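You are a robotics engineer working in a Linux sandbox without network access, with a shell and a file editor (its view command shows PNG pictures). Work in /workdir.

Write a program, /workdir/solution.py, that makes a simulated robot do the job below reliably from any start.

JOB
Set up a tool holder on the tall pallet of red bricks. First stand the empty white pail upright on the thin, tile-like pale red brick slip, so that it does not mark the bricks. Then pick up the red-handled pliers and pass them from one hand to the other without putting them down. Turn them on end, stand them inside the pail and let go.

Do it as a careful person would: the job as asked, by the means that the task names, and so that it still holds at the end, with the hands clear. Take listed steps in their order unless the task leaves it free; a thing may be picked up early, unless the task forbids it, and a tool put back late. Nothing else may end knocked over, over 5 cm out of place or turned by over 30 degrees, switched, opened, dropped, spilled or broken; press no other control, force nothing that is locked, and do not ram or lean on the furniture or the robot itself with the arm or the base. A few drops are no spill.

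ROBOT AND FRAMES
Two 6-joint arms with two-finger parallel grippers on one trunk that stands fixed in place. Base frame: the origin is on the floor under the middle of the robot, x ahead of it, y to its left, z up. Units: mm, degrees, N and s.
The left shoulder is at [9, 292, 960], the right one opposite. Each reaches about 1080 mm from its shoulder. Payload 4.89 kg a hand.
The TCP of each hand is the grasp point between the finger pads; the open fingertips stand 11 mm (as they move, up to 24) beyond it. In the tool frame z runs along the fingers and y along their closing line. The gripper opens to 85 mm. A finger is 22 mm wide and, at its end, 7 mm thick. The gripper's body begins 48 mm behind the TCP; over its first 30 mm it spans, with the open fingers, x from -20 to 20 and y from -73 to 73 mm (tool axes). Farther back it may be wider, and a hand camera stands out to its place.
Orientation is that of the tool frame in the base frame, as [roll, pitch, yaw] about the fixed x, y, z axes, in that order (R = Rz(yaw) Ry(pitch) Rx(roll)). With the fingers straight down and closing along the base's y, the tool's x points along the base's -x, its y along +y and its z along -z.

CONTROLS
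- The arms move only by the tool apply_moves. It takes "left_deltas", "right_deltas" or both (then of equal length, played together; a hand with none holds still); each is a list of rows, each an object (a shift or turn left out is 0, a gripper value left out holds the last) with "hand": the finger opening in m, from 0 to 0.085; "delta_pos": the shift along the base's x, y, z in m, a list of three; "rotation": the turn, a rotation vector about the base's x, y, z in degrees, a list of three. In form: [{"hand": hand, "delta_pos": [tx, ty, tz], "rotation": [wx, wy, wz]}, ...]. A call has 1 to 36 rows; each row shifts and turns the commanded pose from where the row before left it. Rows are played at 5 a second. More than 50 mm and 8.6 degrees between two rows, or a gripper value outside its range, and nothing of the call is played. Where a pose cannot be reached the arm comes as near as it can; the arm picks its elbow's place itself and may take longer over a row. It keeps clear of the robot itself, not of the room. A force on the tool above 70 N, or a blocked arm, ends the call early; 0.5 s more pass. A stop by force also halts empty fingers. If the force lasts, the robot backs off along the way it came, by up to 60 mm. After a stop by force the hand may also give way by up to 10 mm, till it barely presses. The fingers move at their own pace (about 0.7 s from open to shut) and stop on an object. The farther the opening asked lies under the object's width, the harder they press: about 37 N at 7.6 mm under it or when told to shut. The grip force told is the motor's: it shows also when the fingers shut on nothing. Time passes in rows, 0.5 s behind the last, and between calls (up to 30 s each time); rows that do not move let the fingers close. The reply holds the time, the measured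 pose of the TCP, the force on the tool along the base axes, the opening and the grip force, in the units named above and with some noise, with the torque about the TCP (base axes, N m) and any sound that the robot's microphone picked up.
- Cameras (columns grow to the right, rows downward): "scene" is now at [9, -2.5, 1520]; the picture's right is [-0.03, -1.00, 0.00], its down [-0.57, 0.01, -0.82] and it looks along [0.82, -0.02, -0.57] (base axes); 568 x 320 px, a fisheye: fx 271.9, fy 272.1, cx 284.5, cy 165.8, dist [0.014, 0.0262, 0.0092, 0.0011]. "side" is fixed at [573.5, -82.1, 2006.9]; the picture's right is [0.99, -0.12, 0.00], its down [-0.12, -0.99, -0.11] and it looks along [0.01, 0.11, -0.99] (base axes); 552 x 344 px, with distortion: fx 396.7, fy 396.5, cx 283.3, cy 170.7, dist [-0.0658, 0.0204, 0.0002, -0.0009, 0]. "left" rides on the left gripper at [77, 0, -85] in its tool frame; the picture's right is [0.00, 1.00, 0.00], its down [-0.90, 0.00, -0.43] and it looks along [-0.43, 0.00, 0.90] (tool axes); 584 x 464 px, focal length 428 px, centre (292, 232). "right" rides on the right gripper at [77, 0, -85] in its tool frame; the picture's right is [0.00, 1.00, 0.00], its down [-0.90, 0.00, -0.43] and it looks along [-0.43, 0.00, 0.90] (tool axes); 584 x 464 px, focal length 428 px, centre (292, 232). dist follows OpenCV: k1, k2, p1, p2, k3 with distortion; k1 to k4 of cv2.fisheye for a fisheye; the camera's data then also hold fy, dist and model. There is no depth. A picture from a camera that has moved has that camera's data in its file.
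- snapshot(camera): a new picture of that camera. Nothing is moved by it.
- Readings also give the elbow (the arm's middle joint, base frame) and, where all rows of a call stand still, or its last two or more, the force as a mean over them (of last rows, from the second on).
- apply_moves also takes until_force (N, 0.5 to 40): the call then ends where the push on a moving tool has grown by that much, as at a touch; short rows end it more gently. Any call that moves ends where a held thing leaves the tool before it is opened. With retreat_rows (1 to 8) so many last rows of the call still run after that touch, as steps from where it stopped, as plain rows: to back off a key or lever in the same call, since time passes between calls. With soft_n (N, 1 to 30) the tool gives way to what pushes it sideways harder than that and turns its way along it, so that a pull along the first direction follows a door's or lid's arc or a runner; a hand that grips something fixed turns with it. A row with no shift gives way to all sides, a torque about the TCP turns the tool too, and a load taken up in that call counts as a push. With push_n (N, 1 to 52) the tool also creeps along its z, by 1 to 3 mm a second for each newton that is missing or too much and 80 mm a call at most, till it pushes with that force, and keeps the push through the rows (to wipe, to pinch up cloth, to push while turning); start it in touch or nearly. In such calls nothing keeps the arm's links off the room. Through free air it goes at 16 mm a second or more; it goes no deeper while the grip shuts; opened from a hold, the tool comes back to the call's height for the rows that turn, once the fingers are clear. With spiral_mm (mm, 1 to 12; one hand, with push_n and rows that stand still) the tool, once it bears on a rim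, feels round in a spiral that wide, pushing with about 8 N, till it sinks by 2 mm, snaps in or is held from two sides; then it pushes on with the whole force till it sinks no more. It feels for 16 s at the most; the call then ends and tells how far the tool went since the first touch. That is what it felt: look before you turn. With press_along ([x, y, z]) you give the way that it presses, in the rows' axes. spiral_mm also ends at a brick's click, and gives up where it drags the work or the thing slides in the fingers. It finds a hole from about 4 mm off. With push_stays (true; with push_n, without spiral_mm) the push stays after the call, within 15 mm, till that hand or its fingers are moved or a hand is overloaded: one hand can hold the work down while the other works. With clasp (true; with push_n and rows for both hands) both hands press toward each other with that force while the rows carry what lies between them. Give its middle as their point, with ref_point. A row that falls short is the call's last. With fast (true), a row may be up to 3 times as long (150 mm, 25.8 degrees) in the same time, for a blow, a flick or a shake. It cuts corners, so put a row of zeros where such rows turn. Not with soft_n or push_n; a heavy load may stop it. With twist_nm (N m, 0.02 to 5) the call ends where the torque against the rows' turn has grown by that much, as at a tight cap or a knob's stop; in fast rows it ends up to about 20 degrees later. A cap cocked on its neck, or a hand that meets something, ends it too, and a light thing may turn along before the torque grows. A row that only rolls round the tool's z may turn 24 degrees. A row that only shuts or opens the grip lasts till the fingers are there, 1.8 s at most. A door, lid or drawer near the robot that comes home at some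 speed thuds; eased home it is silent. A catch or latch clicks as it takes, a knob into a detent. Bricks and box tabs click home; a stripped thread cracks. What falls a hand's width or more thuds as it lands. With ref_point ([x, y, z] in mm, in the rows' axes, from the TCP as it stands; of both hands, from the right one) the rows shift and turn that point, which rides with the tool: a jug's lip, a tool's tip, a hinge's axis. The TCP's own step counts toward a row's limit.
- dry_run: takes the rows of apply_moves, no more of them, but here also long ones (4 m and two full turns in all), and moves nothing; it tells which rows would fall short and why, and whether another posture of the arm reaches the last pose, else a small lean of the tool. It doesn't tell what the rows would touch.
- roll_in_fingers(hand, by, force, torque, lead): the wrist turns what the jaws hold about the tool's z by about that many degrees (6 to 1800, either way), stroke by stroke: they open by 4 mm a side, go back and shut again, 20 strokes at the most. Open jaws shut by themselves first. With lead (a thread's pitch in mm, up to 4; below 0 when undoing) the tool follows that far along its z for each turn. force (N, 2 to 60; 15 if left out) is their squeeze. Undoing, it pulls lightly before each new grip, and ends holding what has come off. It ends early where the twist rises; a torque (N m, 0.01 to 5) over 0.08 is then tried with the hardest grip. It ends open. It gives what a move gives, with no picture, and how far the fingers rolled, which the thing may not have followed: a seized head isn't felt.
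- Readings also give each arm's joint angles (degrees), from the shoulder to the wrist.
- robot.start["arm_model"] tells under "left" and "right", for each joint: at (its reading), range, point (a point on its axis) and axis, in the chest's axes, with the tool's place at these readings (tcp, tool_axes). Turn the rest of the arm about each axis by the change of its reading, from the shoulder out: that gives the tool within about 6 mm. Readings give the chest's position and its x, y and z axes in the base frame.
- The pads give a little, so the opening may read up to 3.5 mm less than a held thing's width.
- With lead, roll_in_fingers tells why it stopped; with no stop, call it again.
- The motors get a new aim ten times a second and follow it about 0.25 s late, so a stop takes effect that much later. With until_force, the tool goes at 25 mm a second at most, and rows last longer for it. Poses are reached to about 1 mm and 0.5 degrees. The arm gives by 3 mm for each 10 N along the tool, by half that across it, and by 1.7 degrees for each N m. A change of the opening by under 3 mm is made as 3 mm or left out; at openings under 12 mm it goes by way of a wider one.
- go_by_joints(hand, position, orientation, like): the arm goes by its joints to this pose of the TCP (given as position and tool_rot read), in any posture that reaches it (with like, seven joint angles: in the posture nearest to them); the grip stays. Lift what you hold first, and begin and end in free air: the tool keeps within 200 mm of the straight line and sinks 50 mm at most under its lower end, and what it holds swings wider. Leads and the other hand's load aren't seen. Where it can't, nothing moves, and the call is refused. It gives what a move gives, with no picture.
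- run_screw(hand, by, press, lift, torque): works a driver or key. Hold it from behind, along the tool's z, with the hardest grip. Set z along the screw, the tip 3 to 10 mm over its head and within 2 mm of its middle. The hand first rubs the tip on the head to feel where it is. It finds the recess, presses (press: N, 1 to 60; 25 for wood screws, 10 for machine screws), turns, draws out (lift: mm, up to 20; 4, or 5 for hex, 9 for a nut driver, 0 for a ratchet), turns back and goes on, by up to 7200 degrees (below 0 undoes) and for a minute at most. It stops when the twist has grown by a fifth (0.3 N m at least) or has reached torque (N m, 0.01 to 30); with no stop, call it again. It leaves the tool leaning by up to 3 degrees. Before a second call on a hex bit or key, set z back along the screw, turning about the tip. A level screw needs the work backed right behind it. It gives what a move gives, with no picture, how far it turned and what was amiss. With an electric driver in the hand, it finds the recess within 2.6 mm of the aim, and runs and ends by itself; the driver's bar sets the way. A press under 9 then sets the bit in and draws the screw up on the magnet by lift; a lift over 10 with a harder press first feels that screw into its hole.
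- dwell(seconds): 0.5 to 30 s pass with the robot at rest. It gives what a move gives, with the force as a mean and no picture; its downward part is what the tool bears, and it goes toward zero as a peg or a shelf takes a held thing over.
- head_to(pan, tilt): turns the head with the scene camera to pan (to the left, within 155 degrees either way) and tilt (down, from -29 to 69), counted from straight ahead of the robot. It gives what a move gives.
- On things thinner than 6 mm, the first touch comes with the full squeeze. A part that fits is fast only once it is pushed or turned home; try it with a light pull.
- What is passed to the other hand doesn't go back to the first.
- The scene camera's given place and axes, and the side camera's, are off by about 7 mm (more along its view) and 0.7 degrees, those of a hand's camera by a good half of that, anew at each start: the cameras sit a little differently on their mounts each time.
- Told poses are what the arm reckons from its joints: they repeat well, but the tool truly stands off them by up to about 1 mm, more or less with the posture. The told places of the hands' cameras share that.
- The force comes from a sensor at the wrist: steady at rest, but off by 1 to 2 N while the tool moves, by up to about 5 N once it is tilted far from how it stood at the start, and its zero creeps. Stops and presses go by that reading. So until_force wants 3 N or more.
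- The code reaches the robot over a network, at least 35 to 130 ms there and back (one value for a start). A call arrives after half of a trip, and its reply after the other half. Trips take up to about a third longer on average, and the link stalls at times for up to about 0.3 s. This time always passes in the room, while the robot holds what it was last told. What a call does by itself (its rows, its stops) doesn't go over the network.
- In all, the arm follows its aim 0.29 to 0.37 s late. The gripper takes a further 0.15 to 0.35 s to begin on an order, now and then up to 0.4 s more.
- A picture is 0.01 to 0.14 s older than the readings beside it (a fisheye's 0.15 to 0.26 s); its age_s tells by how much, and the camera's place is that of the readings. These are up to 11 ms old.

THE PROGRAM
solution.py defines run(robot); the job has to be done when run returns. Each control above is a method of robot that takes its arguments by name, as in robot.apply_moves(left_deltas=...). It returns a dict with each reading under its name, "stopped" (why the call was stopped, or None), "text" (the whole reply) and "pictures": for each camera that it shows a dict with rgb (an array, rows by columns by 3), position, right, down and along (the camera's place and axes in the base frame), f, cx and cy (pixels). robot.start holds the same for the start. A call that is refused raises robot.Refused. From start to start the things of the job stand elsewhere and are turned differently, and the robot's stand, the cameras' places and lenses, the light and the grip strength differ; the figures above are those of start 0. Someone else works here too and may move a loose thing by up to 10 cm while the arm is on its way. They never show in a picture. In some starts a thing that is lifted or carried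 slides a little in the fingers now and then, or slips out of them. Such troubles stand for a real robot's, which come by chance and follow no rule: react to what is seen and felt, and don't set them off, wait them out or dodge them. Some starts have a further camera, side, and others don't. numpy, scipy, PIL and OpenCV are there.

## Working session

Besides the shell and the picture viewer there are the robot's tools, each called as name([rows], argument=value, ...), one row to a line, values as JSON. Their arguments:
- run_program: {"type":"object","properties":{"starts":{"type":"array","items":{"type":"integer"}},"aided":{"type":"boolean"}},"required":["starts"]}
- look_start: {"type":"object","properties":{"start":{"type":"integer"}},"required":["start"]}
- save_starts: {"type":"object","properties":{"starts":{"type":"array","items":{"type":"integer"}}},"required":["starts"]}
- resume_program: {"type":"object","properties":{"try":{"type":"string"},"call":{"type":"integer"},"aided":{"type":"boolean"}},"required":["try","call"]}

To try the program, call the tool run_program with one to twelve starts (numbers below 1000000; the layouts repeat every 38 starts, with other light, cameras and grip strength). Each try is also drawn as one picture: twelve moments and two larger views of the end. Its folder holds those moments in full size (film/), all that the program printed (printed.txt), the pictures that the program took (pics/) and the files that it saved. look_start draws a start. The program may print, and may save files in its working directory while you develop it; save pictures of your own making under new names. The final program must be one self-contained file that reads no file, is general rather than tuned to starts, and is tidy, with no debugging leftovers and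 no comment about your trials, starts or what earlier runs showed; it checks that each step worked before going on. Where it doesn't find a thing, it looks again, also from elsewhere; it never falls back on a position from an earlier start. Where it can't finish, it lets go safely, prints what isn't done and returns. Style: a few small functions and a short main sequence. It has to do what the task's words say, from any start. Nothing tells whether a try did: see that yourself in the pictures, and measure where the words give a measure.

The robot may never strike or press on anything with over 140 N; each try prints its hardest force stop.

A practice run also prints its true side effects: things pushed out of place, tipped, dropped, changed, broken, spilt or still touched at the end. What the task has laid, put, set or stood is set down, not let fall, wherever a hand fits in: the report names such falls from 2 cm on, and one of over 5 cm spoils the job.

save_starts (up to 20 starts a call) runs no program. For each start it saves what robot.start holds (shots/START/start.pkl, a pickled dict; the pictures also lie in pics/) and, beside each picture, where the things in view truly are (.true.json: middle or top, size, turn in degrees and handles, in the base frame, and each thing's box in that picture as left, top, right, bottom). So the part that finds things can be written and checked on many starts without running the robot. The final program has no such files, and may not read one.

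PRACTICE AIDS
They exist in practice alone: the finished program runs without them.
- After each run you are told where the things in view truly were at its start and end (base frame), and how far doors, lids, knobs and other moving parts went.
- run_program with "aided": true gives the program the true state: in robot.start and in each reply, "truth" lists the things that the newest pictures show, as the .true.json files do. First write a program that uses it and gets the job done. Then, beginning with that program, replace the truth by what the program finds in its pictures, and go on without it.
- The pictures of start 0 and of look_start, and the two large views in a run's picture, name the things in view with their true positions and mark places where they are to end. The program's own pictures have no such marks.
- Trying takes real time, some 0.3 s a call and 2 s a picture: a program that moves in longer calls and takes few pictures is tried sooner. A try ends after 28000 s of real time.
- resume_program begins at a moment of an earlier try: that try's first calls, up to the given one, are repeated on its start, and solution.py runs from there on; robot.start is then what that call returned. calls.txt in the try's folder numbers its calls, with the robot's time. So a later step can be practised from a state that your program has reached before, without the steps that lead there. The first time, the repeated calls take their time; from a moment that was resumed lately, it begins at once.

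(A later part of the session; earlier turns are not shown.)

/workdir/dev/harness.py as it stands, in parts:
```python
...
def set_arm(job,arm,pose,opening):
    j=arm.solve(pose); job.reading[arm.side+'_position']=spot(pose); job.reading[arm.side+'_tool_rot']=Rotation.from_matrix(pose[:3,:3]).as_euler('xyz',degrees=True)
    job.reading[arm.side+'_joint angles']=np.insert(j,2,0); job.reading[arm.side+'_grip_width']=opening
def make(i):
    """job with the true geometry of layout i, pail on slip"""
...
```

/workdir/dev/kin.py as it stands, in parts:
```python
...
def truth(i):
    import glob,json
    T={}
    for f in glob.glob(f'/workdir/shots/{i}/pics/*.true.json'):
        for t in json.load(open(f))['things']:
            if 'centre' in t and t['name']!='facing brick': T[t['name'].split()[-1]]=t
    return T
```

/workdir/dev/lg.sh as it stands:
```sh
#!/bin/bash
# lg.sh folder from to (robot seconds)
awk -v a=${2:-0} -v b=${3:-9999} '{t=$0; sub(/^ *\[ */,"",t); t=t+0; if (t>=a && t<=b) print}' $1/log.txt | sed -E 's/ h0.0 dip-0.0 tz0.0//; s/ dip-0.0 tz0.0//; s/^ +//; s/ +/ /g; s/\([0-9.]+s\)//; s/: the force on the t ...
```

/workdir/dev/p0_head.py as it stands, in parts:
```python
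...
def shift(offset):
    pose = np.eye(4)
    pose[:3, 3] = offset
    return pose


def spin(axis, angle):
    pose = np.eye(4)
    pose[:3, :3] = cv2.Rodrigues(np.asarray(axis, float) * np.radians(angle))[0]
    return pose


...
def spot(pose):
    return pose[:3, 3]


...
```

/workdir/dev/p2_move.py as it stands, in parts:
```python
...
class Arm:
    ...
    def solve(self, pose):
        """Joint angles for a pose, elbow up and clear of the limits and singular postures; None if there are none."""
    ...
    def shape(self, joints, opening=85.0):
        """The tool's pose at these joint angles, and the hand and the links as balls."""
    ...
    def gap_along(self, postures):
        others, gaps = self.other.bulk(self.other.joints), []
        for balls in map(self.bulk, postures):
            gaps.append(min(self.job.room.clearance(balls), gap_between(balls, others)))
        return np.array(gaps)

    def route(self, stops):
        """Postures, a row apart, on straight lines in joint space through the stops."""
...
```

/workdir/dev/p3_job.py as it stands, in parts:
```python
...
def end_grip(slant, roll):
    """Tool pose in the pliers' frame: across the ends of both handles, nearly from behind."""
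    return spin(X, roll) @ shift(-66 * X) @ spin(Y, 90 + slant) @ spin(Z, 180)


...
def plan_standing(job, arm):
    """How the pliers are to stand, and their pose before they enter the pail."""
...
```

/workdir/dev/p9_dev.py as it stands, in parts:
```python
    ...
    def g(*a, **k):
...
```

```bash
cd /workdir && for d in runs/007_*; do echo $d; grep -n "pliers_in_pail" $d/log.txt | sed -E 's/ +/ /g' | tr '\n' ';' | cut -c1-300; echo; done; find runs -name "*.png" | wc -l; ls shots | head -50 | tr '\n' ' '
```

```text
runs/007_start2014

runs/007_start2053
61: [118.9 #65] pliers_in_pail False (2.4s);102: [248.7 #138] pliers_in_pail False (2.4s);143: [380.4 #213] pliers_in_pail False (2.1s);184: [517.8 #288] pliers_in_pail False (2.4s);225: [647.0 #363] pliers_in_pail False (2.2s);266: [773.7 #438] pliers_in_pail False (2.1s);307: [905.4 #513] pliers_i

runs/007_start2092
61: [125.7 #66] pliers_in_pail False (2.9s);

runs/007_start2131
61: [125.9 #66] pliers_in_pail False (2.5s);106: [296.3 #153] pliers_in_pail False (0.1s);121: [313.4 #160] pliers_in_pail False (0.1s);136: [332.8 #167] pliers_in_pail False (0.1s);151: [351.9 #174] pliers_in_pail False (0.0s);168: [381.0 #185] pliers_in_pail False (0.1s);183: [398.6 #192] pliers_i

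runs/007_start2170
60: [128.8 #67] pliers_in_pail True (1.9s);

runs/007_start2209
71: [143.5 #76] pliers_in_pail False (2.2s);106: [253.1 #137] pliers_in_pail False (2.3s);141: [364.5 #200] pliers_in_pail False (2.4s);176: [478.9 #263] pliers_in_pail False (1.9s);211: [589.5 #326] pliers_in_pail False (2.5s);246: [703.2 #389] pliers_in_pail False (2.4s);281: [814.6 #452] pliers_i

runs/007_start2248
61: [128.8 #67] pliers_in_pail False (3.2s);102: [275.6 #140] pliers_in_pail False (3.5s);143: [425.7 #215] pliers_in_pail False (3.1s);184: [571.5 #290] pliers_in_pail False (2.9s);225: [717.1 #365] pliers_in_pail False (7.6s);266: [861.1 #440] pliers_in_pail False (2.7s);307: [1001.1 #515] pliers_

runs/007_start2287
61: [131.4 #67] pliers_in_pail False (2.6s);96: [247.0 #128] pliers_in_pail False (2.6s);131: [351.0 #190] pliers_in_pail False (2.6s);164: [455.1 #248] pliers_in_pail False (2.5s);197: [555.4 #306] pliers_in_pail False (2.2s);232: [665.1 #368] pliers_in_pail False (2.4s);267: [772.7 #430] pliers_in

runs/007_start2326
61: [132.4 #67] pliers_in_pail False (2.3s);96: [253.3 #128] pliers_in_pail False (4.2s);131: [378.7 #191] pliers_in_pail False (2.8s);166: [497.9 #254] pliers_in_pail False (2.6s);201: [617.2 #317] pliers_in_pail False (2.8s);234: [735.6 #380] pliers_in_pail True (1.5s);

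runs/007_start2365
61: [131.4 #67] pliers_in_pail False (1.7s);94: [243.0 #128] pliers_in_pail True (1.0s);

runs/007_start2404
61: [129.7 #65] pliers_in_pail False (2.5s);96: [243.8 #126] pliers_in_pail False (2.4s);131: [363.2 #189] pliers_in_pail False (2.0s);167: [486.5 #257] pliers_in_pail False (2.2s);203: [602.9 #323] pliers_in_pail False (2.1s);238: [716.9 #386] pliers_in_pail False (2.0s);274: [836.6 #452] pliers_in

runs/007_start2443
61: [132.1 #67] pliers_in_pail False (2.0s);

38
0 1 10 11 12 13 14 15 16 17 18 19 2 20 21 22 23 24 25 26 27 28 29 3 30 31 32 33 34 35 36 37 4 5 6 7 8 9 
```

```bash
cd /workdir && echo 2092; dev/lg.sh runs/007_start2092 112 330 170 | grep -v "find_pliers None" | head -50; echo; echo 2131; dev/lg.sh runs/007_start2131 112 320 170 | grep -v "find_pliers None" | head -40; echo; echo 2443;  dev/lg.sh runs/007_start2443 120 330 170 | grep -v "find_pliers None" | head -40
```

```text
2092
[113.2 #58] fit_pliers [ 609.2 -224.2 1306.5] h0.4 dip75.3 tz104.7 | err [-0.8 -8.2 -0.5] ty 1.0 tilt 104 misfit 0.38 
[113.2 #58] see_held_pliers grip [-66.5 0.1 -0.5] z[0.95, 0.0, -0.32] x[0.32, 0.0, 0.95] 
[113.2 #58] find_pail [ 639.9 -223.4 1193.8] | err [-0.1 0.6 -1.2] ty 67.0 tilt 0 
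[116.1 #60] fit_pliers [ 600.4 -222.9 1200.6] h0.9 dip74.9 tz105.1 | err [ 0.4 -7.9 -0.4] ty 1.0 tilt 104 misfit 0.49 
[116.1 #60] see_held_pliers grip [-66.3 0.5 -0.7] z[0.95, 0.01, -0.31] x[0.31, -0.01, 0.95] 
[119.5 #62] right 7 p [583.8, -223.7, 1228.8] w 55.3 F [-0.4, 1.3, -2.7] stopped in row 6 (right hand) TOUCH
[121.1 #63] right 1 0.085 p [583.4, -223.7, 1228.8] w 85.2 F [0.0, 0.8, -0.2] 
[122.4 #64] > inspect
[125.7 #66] find_pail [ 638.8 -223.9 1194.6] | err [-1.2 0.1 -0.4] ty 67.0 tilt 0 
[125.7 #66] fit_slip [ 637.6 -226.7 1073.2] h146.5 | err [-0.4 0.3 -1.8] ty 147.0 tilt 0 
[125.7 #66] fit_pliers None misfit inf 
[125.7 #66] fit_pliers None misfit inf 
[125.7 #66] fit_pliers None misfit inf 
[125.7 #66] fit_pliers None misfit inf 
[125.7 #66] pliers_in_pail False 
[125.7 #66] > pick_up_pliers
[125.7 #66] > locate_pliers
[251.3 #134] !! TROUBLE in locate_pliers the pliers cannot be found
[251.3 #134] !! TROUBLE in pick_up_pliers the pliers cannot be found
[251.3 #134] > clear_hands
[258.8 #137] > look_again
[258.8 #137] > inspect
[261.0 #139] find_pail None 
[261.0 #139] fit_slip [ 637. -227.1 1073.2] h146.4 | err [-1. -0.1 -1.8] ty 147.0 tilt 0 
[261.0 #139] > locate_pail
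[263.9 #141] find_pail None 
[276.8 #147] find_pail None 
[293.4 #153] find_pail None 
[310.9 #159] find_pail None 
[318.2 #161] find_pail None 
[325.0 #163] find_pail None 

2131
[113.6 #58] fit_pliers [ 662.7 -133.1 1307.5] h1.9 dip75.4 tz104.6 | err [-0.3 -7.1 -0.5] ty 1.0 tilt 104 misfit 0.31 
[113.6 #58] see_held_pliers grip [-66.5 -0.1 -0.5] z[0.95, 0.0, -0.32] x[0.32, 0.03, 0.95] 
[113.6 #58] find_pail [ 694.1 -132.4 1194.7] | err [ 0.1 0.6 -0.3] ty 109.0 tilt 0 
[116.8 #60] fit_pliers [ 655. -131.9 1203.6] h0.4 dip75.3 tz104.7 | err [ 1. -6.9 -0.4] ty -1.0 tilt 103 misfit 0.39 
[116.8 #60] see_held_pliers grip [-67. -0.2 0.1] z[0.95, 0.0, -0.31] x[0.31, 0.04, 0.95] 
[120.3 #62] right 7 p [637.1, -131.9, 1228.2] w 55.3 F [-0.5, -0.7, -1.6] stopped in row 6 (right hand) TOUCH
[121.6 #63] right 1 0.085 p [637.1, -131.9, 1228.2] w 85.1 F [-0.2, -0.7, 0.3] 
[122.9 #64] > inspect
[125.9 #66] find_pail [ 693. -132.8 1195.6] | err [-1. 0.2 0.6] ty 109.0 tilt 0 
[125.9 #66] fit_slip [ 692.3 -129.6 1072.1] h157.0 | err [-0.7 1.4 -2.9] ty 157.0 tilt 0 
[125.9 #66] fit_pliers None misfit inf 
[125.9 #66] fit_pliers None misfit inf 
[125.9 #66] fit_pliers None misfit inf 
[125.9 #66] fit_pliers None misfit inf 
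[125.9 #66] pliers_in_pail False 
[125.9 #66] > pick_up_pliers
[125.9 #66] > locate_pliers
[224.3 #122] !! TROUBLE in locate_pliers the pliers cannot be found
[224.3 #122] !! TROUBLE in pick_up_pliers the pliers cannot be found
[224.3 #122] > clear_hands
[230.8 #125] > look_again
[230.8 #125] > inspect
[234.3 #127] find_pail None 
[234.3 #127] fit_slip [ 692.3 -129.9 1072.1] h157.0 | err [-0.7 1.1 -2.9] ty 157.0 tilt 0 
[234.3 #127] > locate_pail
[237.6 #129] find_pail None 
[251.8 #135] find_pail None 
[269.0 #141] find_pail [1136.6 435.2 1097. ] | err [731.6 999.2 974. ] ty 177.0 tilt 84 
[274.3 #143] find_pail [1156.4 432.8 1087.7] | err [751.4 996.8 964.7] ty 177.0 tilt 84 
[279.6 #145] fit_slip None 
[279.6 #145] > locate_slip
[284.3 #147] find_slip None 
[292.2 #151] find_slip [ 689. -124.9 1075.3] h157.2 | err [-4. 6.1 0.3] ty 157.0 tilt 0 
[296.3 #153] find_slip [ 692.5 -130.9 1072.2] h157.0 | err [-0.5 0.1 -2.8] ty 157.0 tilt 0 
[296.3 #153] fit_pliers None misfit inf 
[296.3 #153] fit_pliers None misfit inf 
[296.3 #153] fit_pliers None misfit inf 
[296.3 #153] fit_pliers None misfit inf 
[296.3 #153] pliers_in_pail False 
[296.3 #153] > pick_up_pail

2443
[122.3 #61] fit_pliers [ 638.8 -139.1 1203.9] h-2.5 dip74.7 tz105.2 | err [ 0.8 -8.1 -0.1] ty 1.0 tilt 104 misfit 0.48 
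[122.3 #61] see_held_pliers grip [-67.9 0. -1.4] z[0.95, -0.0, -0.31] x[0.3, -0.03, 0.95] 
[126.0 #63] right 7 p [624.0, -138.3, 1230.2] w 55.2 F [1.2, 2.3, -3.4] stopped in row 7 (right hand) TOUCH
[127.5 #64] right 1 0.085 p [624.0, -138.3, 1230.3] w 85.3 F [1.2, 2.3, -1.6] 
[128.9 #65] > inspect
[132.1 #67] find_pail [ 676.9 -136.2 1192.9] | err [-2.1 -0.2 -2.1] ty -2.0 tilt 0 
[132.1 #67] fit_slip [ 672.9 -138.7 1073.9] h153.4 | err [-4.1 -0.7 -1.1] ty 153.0 tilt 0 
[132.1 #67] fit_pliers None misfit inf 
[132.1 #67] fit_pliers None misfit inf 
[132.1 #67] fit_pliers None misfit inf 
[132.1 #67] fit_pliers None misfit inf 
[132.1 #67] pliers_in_pail False 
[132.1 #67] > pick_up_pliers
[132.1 #67] > locate_pliers
[180.1 #91] find_pliers [436.4 -91.3 955.5] h175.5 dip0.0 tz0.0 | err [2.1 3.3 2.5] ty 175.0 tilt 1 
[184.8 #93] find_pliers [434.8 -92.9 955.4] h175.2 | err [0.5 1.6 2.4] ty 175.0 tilt 1 
[184.8 #93] !! TROUBLE in plan_pliers there is no way to reach the pliers
[184.8 #93] !! TROUBLE in pick_up_pliers there is no way to reach the pliers
[184.8 #93] > clear_hands
[195.7 #96] > look_again
[195.7 #96] > inspect
[198.2 #98] find_pail None 
[198.2 #98] fit_slip [ 674.4 -140.9 1073.8] h153.0 | err [-2.6 -2.9 -1.2] ty 153.0 tilt 0 
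[198.2 #98] > locate_pail
[200.8 #100] find_pail None 
[212.5 #106] find_pail None 
[226.1 #112] find_pail None 
[242.9 #118] find_pail None 
[249.8 #120] find_pail None 
[261.8 #123] find_pail None 
[268.3 #125] find_pail None 
[275.8 #127] find_pail None 
[282.1 #129] find_pail None 
[288.5 #131] find_pail None 
[299.5 #134] find_pail None 
[306.1 #136] find_pail None 
[313.4 #138] find_pail None 
[323.7 #141] find_pail None 
```

```bash
cd /workdir && echo 2014; dev/lg.sh runs/007_start2014 75 140 200 | head -60; for s in 2092 2131 2443; do python3 - <<EOF
import json
last=None
for l in open('runs/007_start$s/truth.jsonl'):
    d=json.loads(l)
    for t in d['truth']:
        if t['name'].endswith('pail') and 'centre' in t:
            k=(tuple(t['centre']),t['tilt'])
            if k!=last: print($s,d['n'],d['cam'],[round(x) for x in d['pos']],k)
            last=k
EOF
done
```

```text
2014
[ 77.8 #47] find_pliers [ 864. 7. 1067.8] h90.5 | err [0.6 1.1 2.8] ty 91.0 tilt 1 
[ 77.8 #47] plan_pliers left [ 4.3 0. 15.2] z[-0.77, 0.0, -0.64] x[-0.64, 0.0, 0.77] 
[ 81.3 #48] left 1 0.08 p [799.8, -2.8, 1220.6] w 80.5 F [-0.1, 0.1, 0.9] 
[ 89.0 #50] fit_pliers [ 863.2 7.6 1066.7] h90.7 dip-0.1 tz0.1 | err [-0.2 1.8 1.7] ty 91.0 tilt 1 misfit 0.48 
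[ 92.7 #52] left 7 p [862.8, 12.1, 1073.8] w 80.5 F [-1.8, 0.0, 1.8] stopped in row 7 (left hand) TOUCH
[ 95.6 #54] left 1 0.0 p [862.5, 12.2, 1079.4] w 49.2 F [-1.9, 0.2, 0.2] 
[ 96.9 #56] fit_pliers [ 862.8 6.3 1110.5] h90.7 dip-1.2 tz1.2 | err [0.4 0.4 0.5] ty 91.0 tilt 1 misfit 0.28 
[ 96.9 #56] see_held_pliers grip [ 6. -0.3 13.8] z[-0.78, -0.0, -0.63] x[-0.63, -0.0, 0.78] 
[ 96.9 #56] > pass_pliers
[ 96.9 #56] plan_pass [ 820. -80. 1104.] z[0.0, 0.17, 0.98] x[0.0, 0.98, -0.17] grip [-66. 0. 0.] z[0.94, 0.0, -0.34] x[0.34, 0.0, 0.94] 
[ 98.8 #58] fit_pliers [ 819.5 -79.6 1104.7] h89.8 dip9.8 tz10.0 | err [0.1 0.4 1.7] ty 90.0 tilt 10 misfit 0.51 
[ 98.8 #58] see_held_pliers grip [ 6. 0.3 13.2] z[-0.78, -0.02, -0.63] x[-0.63, 0.02, 0.78] 
[100.5 #59] right 1 0.08 p [379.4, -399.9, 1329.9] w 80.5 F [-0.2, -0.3, -0.2] 
[104.3 #62] fit_pliers [ 819.2 -79.9 1103.6] h90.3 dip9.9 tz9.9 | err [-0.2 0.1 0.6] ty 90.0 tilt 10 misfit 0.51 
[104.3 #62] see_held_pliers grip [ 6.3 -0.1 14.8] z[-0.78, -0.0, -0.63] x[-0.63, 0.01, 0.78] 
[108.3 #64] right 9 p [819.6, -145.2, 1115.0] w 80.5 F [2.0, -2.8, -1.8] 
[110.2 #65] right 1 0.0 p [819.7, -145.4, 1115.2] w 55.2 F [1.8, -2.7, -1.6] 
[110.2 #66] fit_pliers [ 818.8 -80.4 1104.5] h90.7 dip10.2 tz10.2 | err [-0.6 -0.4 1.5] ty 90.0 tilt 10 misfit 0.36 
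[110.2 #66] see_held_pliers grip [ 6.3 -0.1 14.8] z[-0.78, -0.0, -0.63] x[-0.63, 0.01, 0.78] [-65.8 -0. -0.9] z[0.94, 0.0, -0.34] x[0.34, -0.02, 0.94] 
[112.1 #67] left 1 0.08 p [819.9, -71.3, 1116.9] w 80.5 F [-2.1, 0.3, 0.6] 
[117.6 #69] > stand_pliers
[117.6 #70] fit_pliers [ 818.1 -79.9 1103.8] h90.9 dip10.4 tz10.4 | err [-0.3 0.1 1.8] ty 90.0 tilt 10 misfit 0.30 
[117.6 #70] see_held_pliers grip [-65.8 -0.2 -0.9] z[0.94, -0.0, -0.34] x[0.34, -0.02, 0.94] 
[117.6 #70] plan_standing (180, 0, 14)[ 626.7 -109. 1310.4] z[-0.97, 0.0, -0.24] x[0.24, -0.0, -0.97] 
[117.6 #70] !! TROUBLE in stand_pliers the right hand has no free way to its goal
[117.6 #70] > clear_hands
[120.8 #71] > look_again
[120.8 #71] > inspect
[125.4 #73] find_pail [ 658.3 -109. 1195.8] | err [0.3 0. 0.8] ty 134.0 tilt 0 
[125.4 #73] fit_slip [ 656.7 -112. 1072.4] h152.7 | err [ 1.7 1. -2.6] ty 153.0 tilt 0 
[125.4 #73] > stand_pliers
[130.1 #75] fit_pliers [ 818.1 -80.1 1103.6] h90.9 dip10.9 tz10.9 | err [-1.3 -0.1 1.6] ty 90.0 tilt 11 misfit 0.31 
[130.1 #75] see_held_pliers grip [-65.9 -0.1 -1.1] z[0.94, -0.0, -0.33] x[0.33, -0.01, 0.94] 
[130.1 #75] plan_standing (180, 0, 14)[ 627.5 -109. 1309.2] z[-0.97, 0.0, -0.24] x[0.24, -0.0, -0.97] 
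[130.1 #75] !! TROUBLE in stand_pliers the right hand has no free way to its goal
[130.1 #75] > clear_hands
[133.2 #76] > look_again
[133.2 #76] > inspect
[137.7 #78] find_pail [ 658.5 -108.8 1195.5] | err [0.5 0.2 0.5] ty 134.0 tilt 0 
[137.7 #78] fit_slip [ 656.7 -111.8 1072.4] h152.8 | err [ 1.7 1.2 -2.6] ty 153.0 tilt 0 
[137.7 #78] > stand_pliers
2092 5 scene [7, 0, 1514] ((664.0, 68.0, 1005.0), 0)
2092 22 right [530, -232, 1288] ((639.0, -225.0, 1173.0), 1)
2092 28 right [475, -282, 1447] ((640.0, -224.0, 1135.0), 0)
2092 118 right [639, -256, 1331] ((645.0, -225.0, 1135.0), 0)
2092 120 right [813, -220, 1330] ((745.0, -204.0, 1136.0), 102)
2092 123 left [411, 403, 1330] ((744.0, -203.0, 1134.0), 99)
2131 5 scene [7, 0, 1514] ((465.0, 74.0, 1005.0), 0)
2131 22 right [585, -127, 1288] ((694.0, -133.0, 1171.0), 0)
2131 28 right [525, -98, 1447] ((694.0, -133.0, 1135.0), 0)
2131 90 right [510, -64, 1330] ((228.0, -300.0, 81.0), 86)
2131 92 right [623, -40, 1330] ((405.0, -564.0, 63.0), 84)
2443 5 scene [7, 0, 1514] ((493.0, 131.0, 1005.0), 0)
2443 22 right [586, -195, 1289] ((679.0, -136.0, 1167.0), 1)
2443 28 right [522, -211, 1448] ((680.0, -136.0, 1135.0), 0)
2443 67 right [526, -207, 1450] ((679.0, -136.0, 1135.0), 0)
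2443 91 right [511, -63, 1330] ((-315.0, -752.0, 94.0), 106)
2443 93 right [462, -158, 1215] ((-408.0, -658.0, 63.0), 84)
```

View /workdir/runs/007_start2092/film.png

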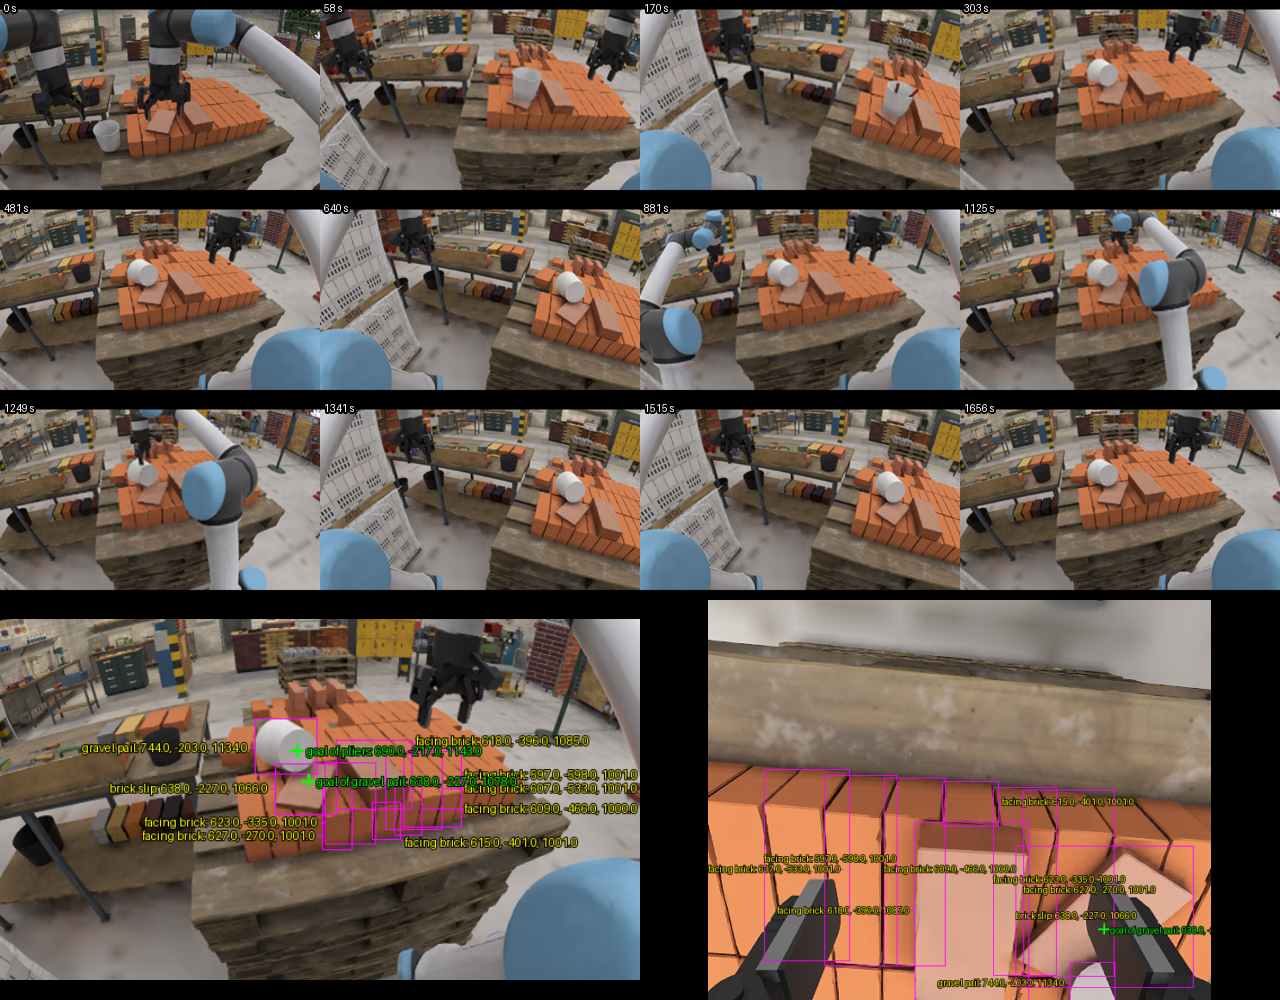

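```bash
cd /workdir && cat dev/harness.py dev/t_plan.py; sed -n 60,75p runs/007_start2014/calls.txt | cut -c1-250; dev/lg.sh runs/007_start2014 0 78 160
```

```text
import pickle,sys,time,glob
exec(''.join(open(f'/workdir/dev/{n}.py').read() for n in ('p0_head','p1_see','p2_move','p3_job')))
from kin import truth
np.set_printoptions(precision=1,suppress=True,linewidth=200)
class Fake:
    Refused=KeyError
    def __init__(s,i): s.start=pickle.load(open(f'/workdir/shots/{i}/start.pkl','rb'))
_me=mount_error
mount_error=lambda *a: np.zeros(3)
def set_arm(job,arm,pose,opening):
    j=arm.solve(pose); job.reading[arm.side+'_position']=spot(pose); job.reading[arm.side+'_tool_rot']=Rotation.from_matrix(pose[:3,:3]).as_euler('xyz',degrees=True)
    job.reading[arm.side+'_joint angles']=np.insert(j,2,0); job.reading[arm.side+'_grip_width']=opening
def make(i):
    """job with the true geometry of layout i, pail on slip"""
    job=Job(Fake(i)); T=truth(i)
    job.slip=shift(np.add(T['slip']['centre'],[0,0,9]))@spin(Z,T['slip']['yaw']); job.brick_top=1057.; job.deck=945.
    F=shift(spot(job.slip))@spin(Z,T['pliers']['yaw']-90)
    L=apply(inv(F),job.room.grid); x,y=L[...,0],L[...,1]
    h=np.where(((x>-125)&(y<190)&(x<120))|((x>=120)&(x<360)&(y<125))|((x>=360)&(y<60)),1057.,945.)
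    h[np.all(abs(apply(inv(job.slip),job.room.grid)[...,:2])<SLIP_HALF,-1)]=1075
    h[(abs(x+5)<130)&(abs(y+170)<66)]=1115
    job.room.set_heights(h)
    job.pail0=shift(np.add(T['pail']['centre'],[0,0,60])); job.pail=job.room.pail=on_slip(job)
    job.pliers=shift(T['pliers']['centre'])@spin(Z,T['pliers']['yaw'])@shift(7.6*Y)
    for a in job.arms: set_arm(job,a,a.rest,85.)
    job.F=F
    return job
from harness import *
def og(station,lean,flip):
    tip, sine, cosine = tip_length(50), np.sin(np.radians(lean)), np.cos(np.radians(lean))
    corner = shift([station, 0, 1 - PLIERS_THICK / 2])
    return corner @ shift([tip * sine - 11 * np.sign(lean) * cosine, 0, tip * cosine + 11 * abs(sine)]) @ spin(Y, 180 + lean) @ spin(Z, flip)
print(max(abs(og(-5,l,f)-lying_grip(-5,l,f)).max() for l in (40,-50,0) for f in (0,180)))
for i in (0,2,10,22,27,28,29,36):
    job=make(i); giver,grip,grasp=plan_pliers(job); giver.grip=grip; giver.thing='pliers'; set_arm(job,giver,lifted(job.pliers@grasp,20),50)
    t=time.time(); P,g=plan_pass(job,giver); taker=giver.other
    o=f'{i} {giver.side} pass {apply(inv(job.F),spot(P))+[0,0,18]} h{heading(P):.0f} dip{np.degrees(np.arcsin(-P[2,0])):.0f} {time.time()-t:.1f}s '
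    set_arm(job,taker,P@g,55); taker.thing='pliers'; giver.thing=None
    for s in (-40,-20,-10,0,10,20,40,60):
        taker.grip=end_grip(s,0)
        try: w,e=plan_standing(job,taker); o+=f' {s}:{w[0]}/{w[1]}/{w[2]}/{90-np.degrees(np.arcsin(-e[2,0])):.0f}'
        except Trouble: o+=f' {s}:X'
    print(o)
60 104.3 s apply_moves
61 104.4 s snapshot
62 104.5 s snapshot
63 105.9 s apply_moves
64 108.3 s apply_moves
65 110.2 s apply_moves
66 110.2 s snapshot
67 112.1 s apply_moves
68 113.5 s apply_moves
69 117.6 s apply_moves
70 117.7 s snapshot
71 120.8 s dwell
72 125.4 s apply_moves
73 125.5 s snapshot
74 130.1 s apply_moves
75 130.1 s snapshot
[ 0.0 #0] > survey
[ 7.6 #5] > locate_slip
[ 7.6 #6] find_slip [ 641.4 -118.7 1077. ] h153.0 | err [-13.6 -5.7 2. ] ty 153.0 tilt 0 
[ 11.1 #8] find_slip [ 656. -114. 1072.3] h153.4 | err [ 1. -1. -2.7] ty 153.0 tilt 0 
[ 11.1 #8] > locate_pail
[ 18.4 #12] find_pail [ 435.9 103.9 1064.6] | err [-0.1 -0.1 -0.4] ty 176.0 tilt 0 
[ 18.4 #12] > pick_up_pail
[ 18.4 #12] plan_pail right [-56.5 -32.6 -28. ] z[0.09, 0.05, -0.99] x[0.5, -0.87, 0.0] 
[ 26.3 #14] right 1 0.04 p [379.6, -400.2, 1329.4] w 40.0 F [1.0, -0.7, -0.6] 
[ 30.3 #16] find_pail [ 435.6 104.9 1066.9] | err [-0.4 0.9 1.9] ty 176.0 tilt 0 
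[ 34.7 #18] right 12 p [378.8, 72.4, 1039.4] w 40.0 F [0.5, -0.2, 0.5] 
[ 36.1 #19] right 1 0.0 p [378.6, 72.6, 1039.5] w 4.5 F [0.9, -0.4, -0.1] 
[ 38.8 #20] > set_down_pail
[ 41.5 #22] fit_slip [ 656.4 -112.1 1072.4] h153.7 | err [ 1.4 0.9 -2.6] ty 153.0 tilt 0 
[ 44.0 #23] right 10 p [593.4, -97.5, 1169.1] w 4.5 F [1.0, 0.3, 0.0] stopped in row 9 (right hand) TOUCH
[ 45.5 #24] right 1 0.04 p [593.5, -97.5, 1169.1] w 40.0 F [0.6, 0.2, 0.1] 
[ 47.1 #25] > inspect
[ 48.7 #26] right 1 0.085 p [583.6, -95.6, 1258.3] w 85.2 F [0.1, -0.2, -0.6] 
[ 50.0 #28] find_pail [ 655. -116.4 1196.9] | err [0. 0.6 1.9] ty 130.0 tilt 0 
[ 50.0 #28] fit_slip [ 656.8 -111.8 1072.4] h153.4 | err [ 1.8 1.2 -2.6] ty 153.0 tilt 0 
[ 50.0 #28] > pick_up_pail
[ 50.0 #28] plan_pail right [-56.5 32.6 -28. ] z[0.09, -0.05, -0.99] x[-0.5, -0.87, 0.0] 
[ 51.8 #29] right 1 0.04 p [561.6, -128.1, 1370.5] w 40.0 F [1.2, 0.1, -0.9] 
[ 53.3 #31] find_pail [ 655.8 -116.1 1195.9] | err [0.8 0.9 0.9] ty 130.0 tilt 0 
[ 57.6 #33] right 12 p [599.7, -83.6, 1167.7] w 40.0 F [0.1, 0.2, -0.5] 
[ 59.0 #34] right 1 0.0 p [599.7, -83.7, 1167.6] w 4.5 F [0.2, -0.1, -0.3] 
[ 60.3 #35] > set_down_pail
[ 61.1 #37] fit_slip [ 656.6 -112. 1072.4] h153.3 | err [ 1.6 1. -2.6] ty 153.0 tilt 0 
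[ 63.7 #38] right 10 p [601.1, -79.6, 1167.7] w 4.5 F [0.5, 0.0, 0.6] stopped in row 10 (right hand) TOUCH
[ 65.0 #39] right 1 0.04 p [600.6, -79.8, 1167.7] w 40.0 F [0.7, -0.4, -0.4] 
[ 66.6 #40] > inspect
[ 68.2 #41] right 1 0.085 p [592.2, -75.3, 1257.6] w 85.2 F [0.2, -0.3, -0.7] 
[ 69.6 #43] find_pail [ 657.5 -109. 1196.9] | err [-0.5 0. 1.9] ty 134.0 tilt 0 
[ 69.6 #43] fit_slip [ 656.7 -111.9 1072.4] h153.4 | err [ 1.7 1.1 -2.6] ty 153.0 tilt 0 
[ 69.6 #43] > pick_up_pliers
[ 69.6 #43] > locate_pliers
[ 77.8 #47] find_pliers [ 864. 7. 1067.8] h90.5 | err [0.6 1.1 2.8] ty 91.0 tilt 1 
[ 77.8 #47] plan_pliers left [ 4.3 0. 15.2] z[-0.77, 0.0, -0.64] x[-0.64, 0.0, 0.77] 
```

```bash
cd /workdir/dev && cat > t_way.py <<'EOF'
from harness import *
job=make(0); arm=job.arms[1]
job.pail=job.room.pail=shift([657.5,-109,1196.9])
P=shift([818,-80,1104])@spin(Z,90)@spin(Y,10); arm.grip=end_grip(20,0); arm.thing='pliers'; set_arm(job,arm,P@arm.grip,55)
w,e=plan_standing(job,arm); print(w)
start,end=arm.joints,arm.solve(e@arm.grip); print(start,end,arm.gap_along([start,end]))
for a in (0,5,10,16,24):
  for b in (0,10,24):
    A,B=(x*np.array([0,-1,0,-1,0,0]) for x in (a,b))
    ps=arm.route([start,start+A+1e-6,end+B+1e-6,end]); g=arm.gap_along(ps)
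    print(a,b,len(g),g.min().round(),g.argmin(),spot(arm.shape(ps[g.argmin()])[0]))
EOF
python3 t_way.py
```

```text
(180, 0, 14)
[-5.2 37.8 58.6 87.5 30.4 79.7] [ 21.9   6.8  62.3 101.1 102.   18.4] [15.5 29.6]
0 0 28 -22.0 8 [ 748.8 -100.5 1162.9]
0 10 32 -16.0 6 [ 749.6 -108.2 1173.2]
0 24 37 -16.0 4 [ 758.4 -117.2 1176.1]
5 0 30 -16.0 6 [ 754.8 -117.2 1181.7]
5 10 34 -14.0 6 [ 744.2 -117.  1197.6]
5 24 39 -14.0 5 [ 744.3 -121.8 1207.3]
10 0 32 -14.0 9 [ 717.4 -112.5 1225.7]
10 10 36 0.0 12 [ 672.5 -104.7 1260. ]
10 24 41 4.0 3 [ 771.2 -140.7 1203.1]
16 0 34 -12.0 22 [ 637.7 -100.2 1290.7]
16 10 38 5.0 3 [ 763.6 -140.  1215. ]
16 24 43 5.0 3 [ 763.6 -140.  1215. ]
24 0 38 -12.0 29 [ 610.9 -106.8 1326.1]
24 10 42 3.0 3 [ 766.4 -140.3 1210.7]
24 24 47 3.0 3 [ 766.4 -140.3 1210.7]
```

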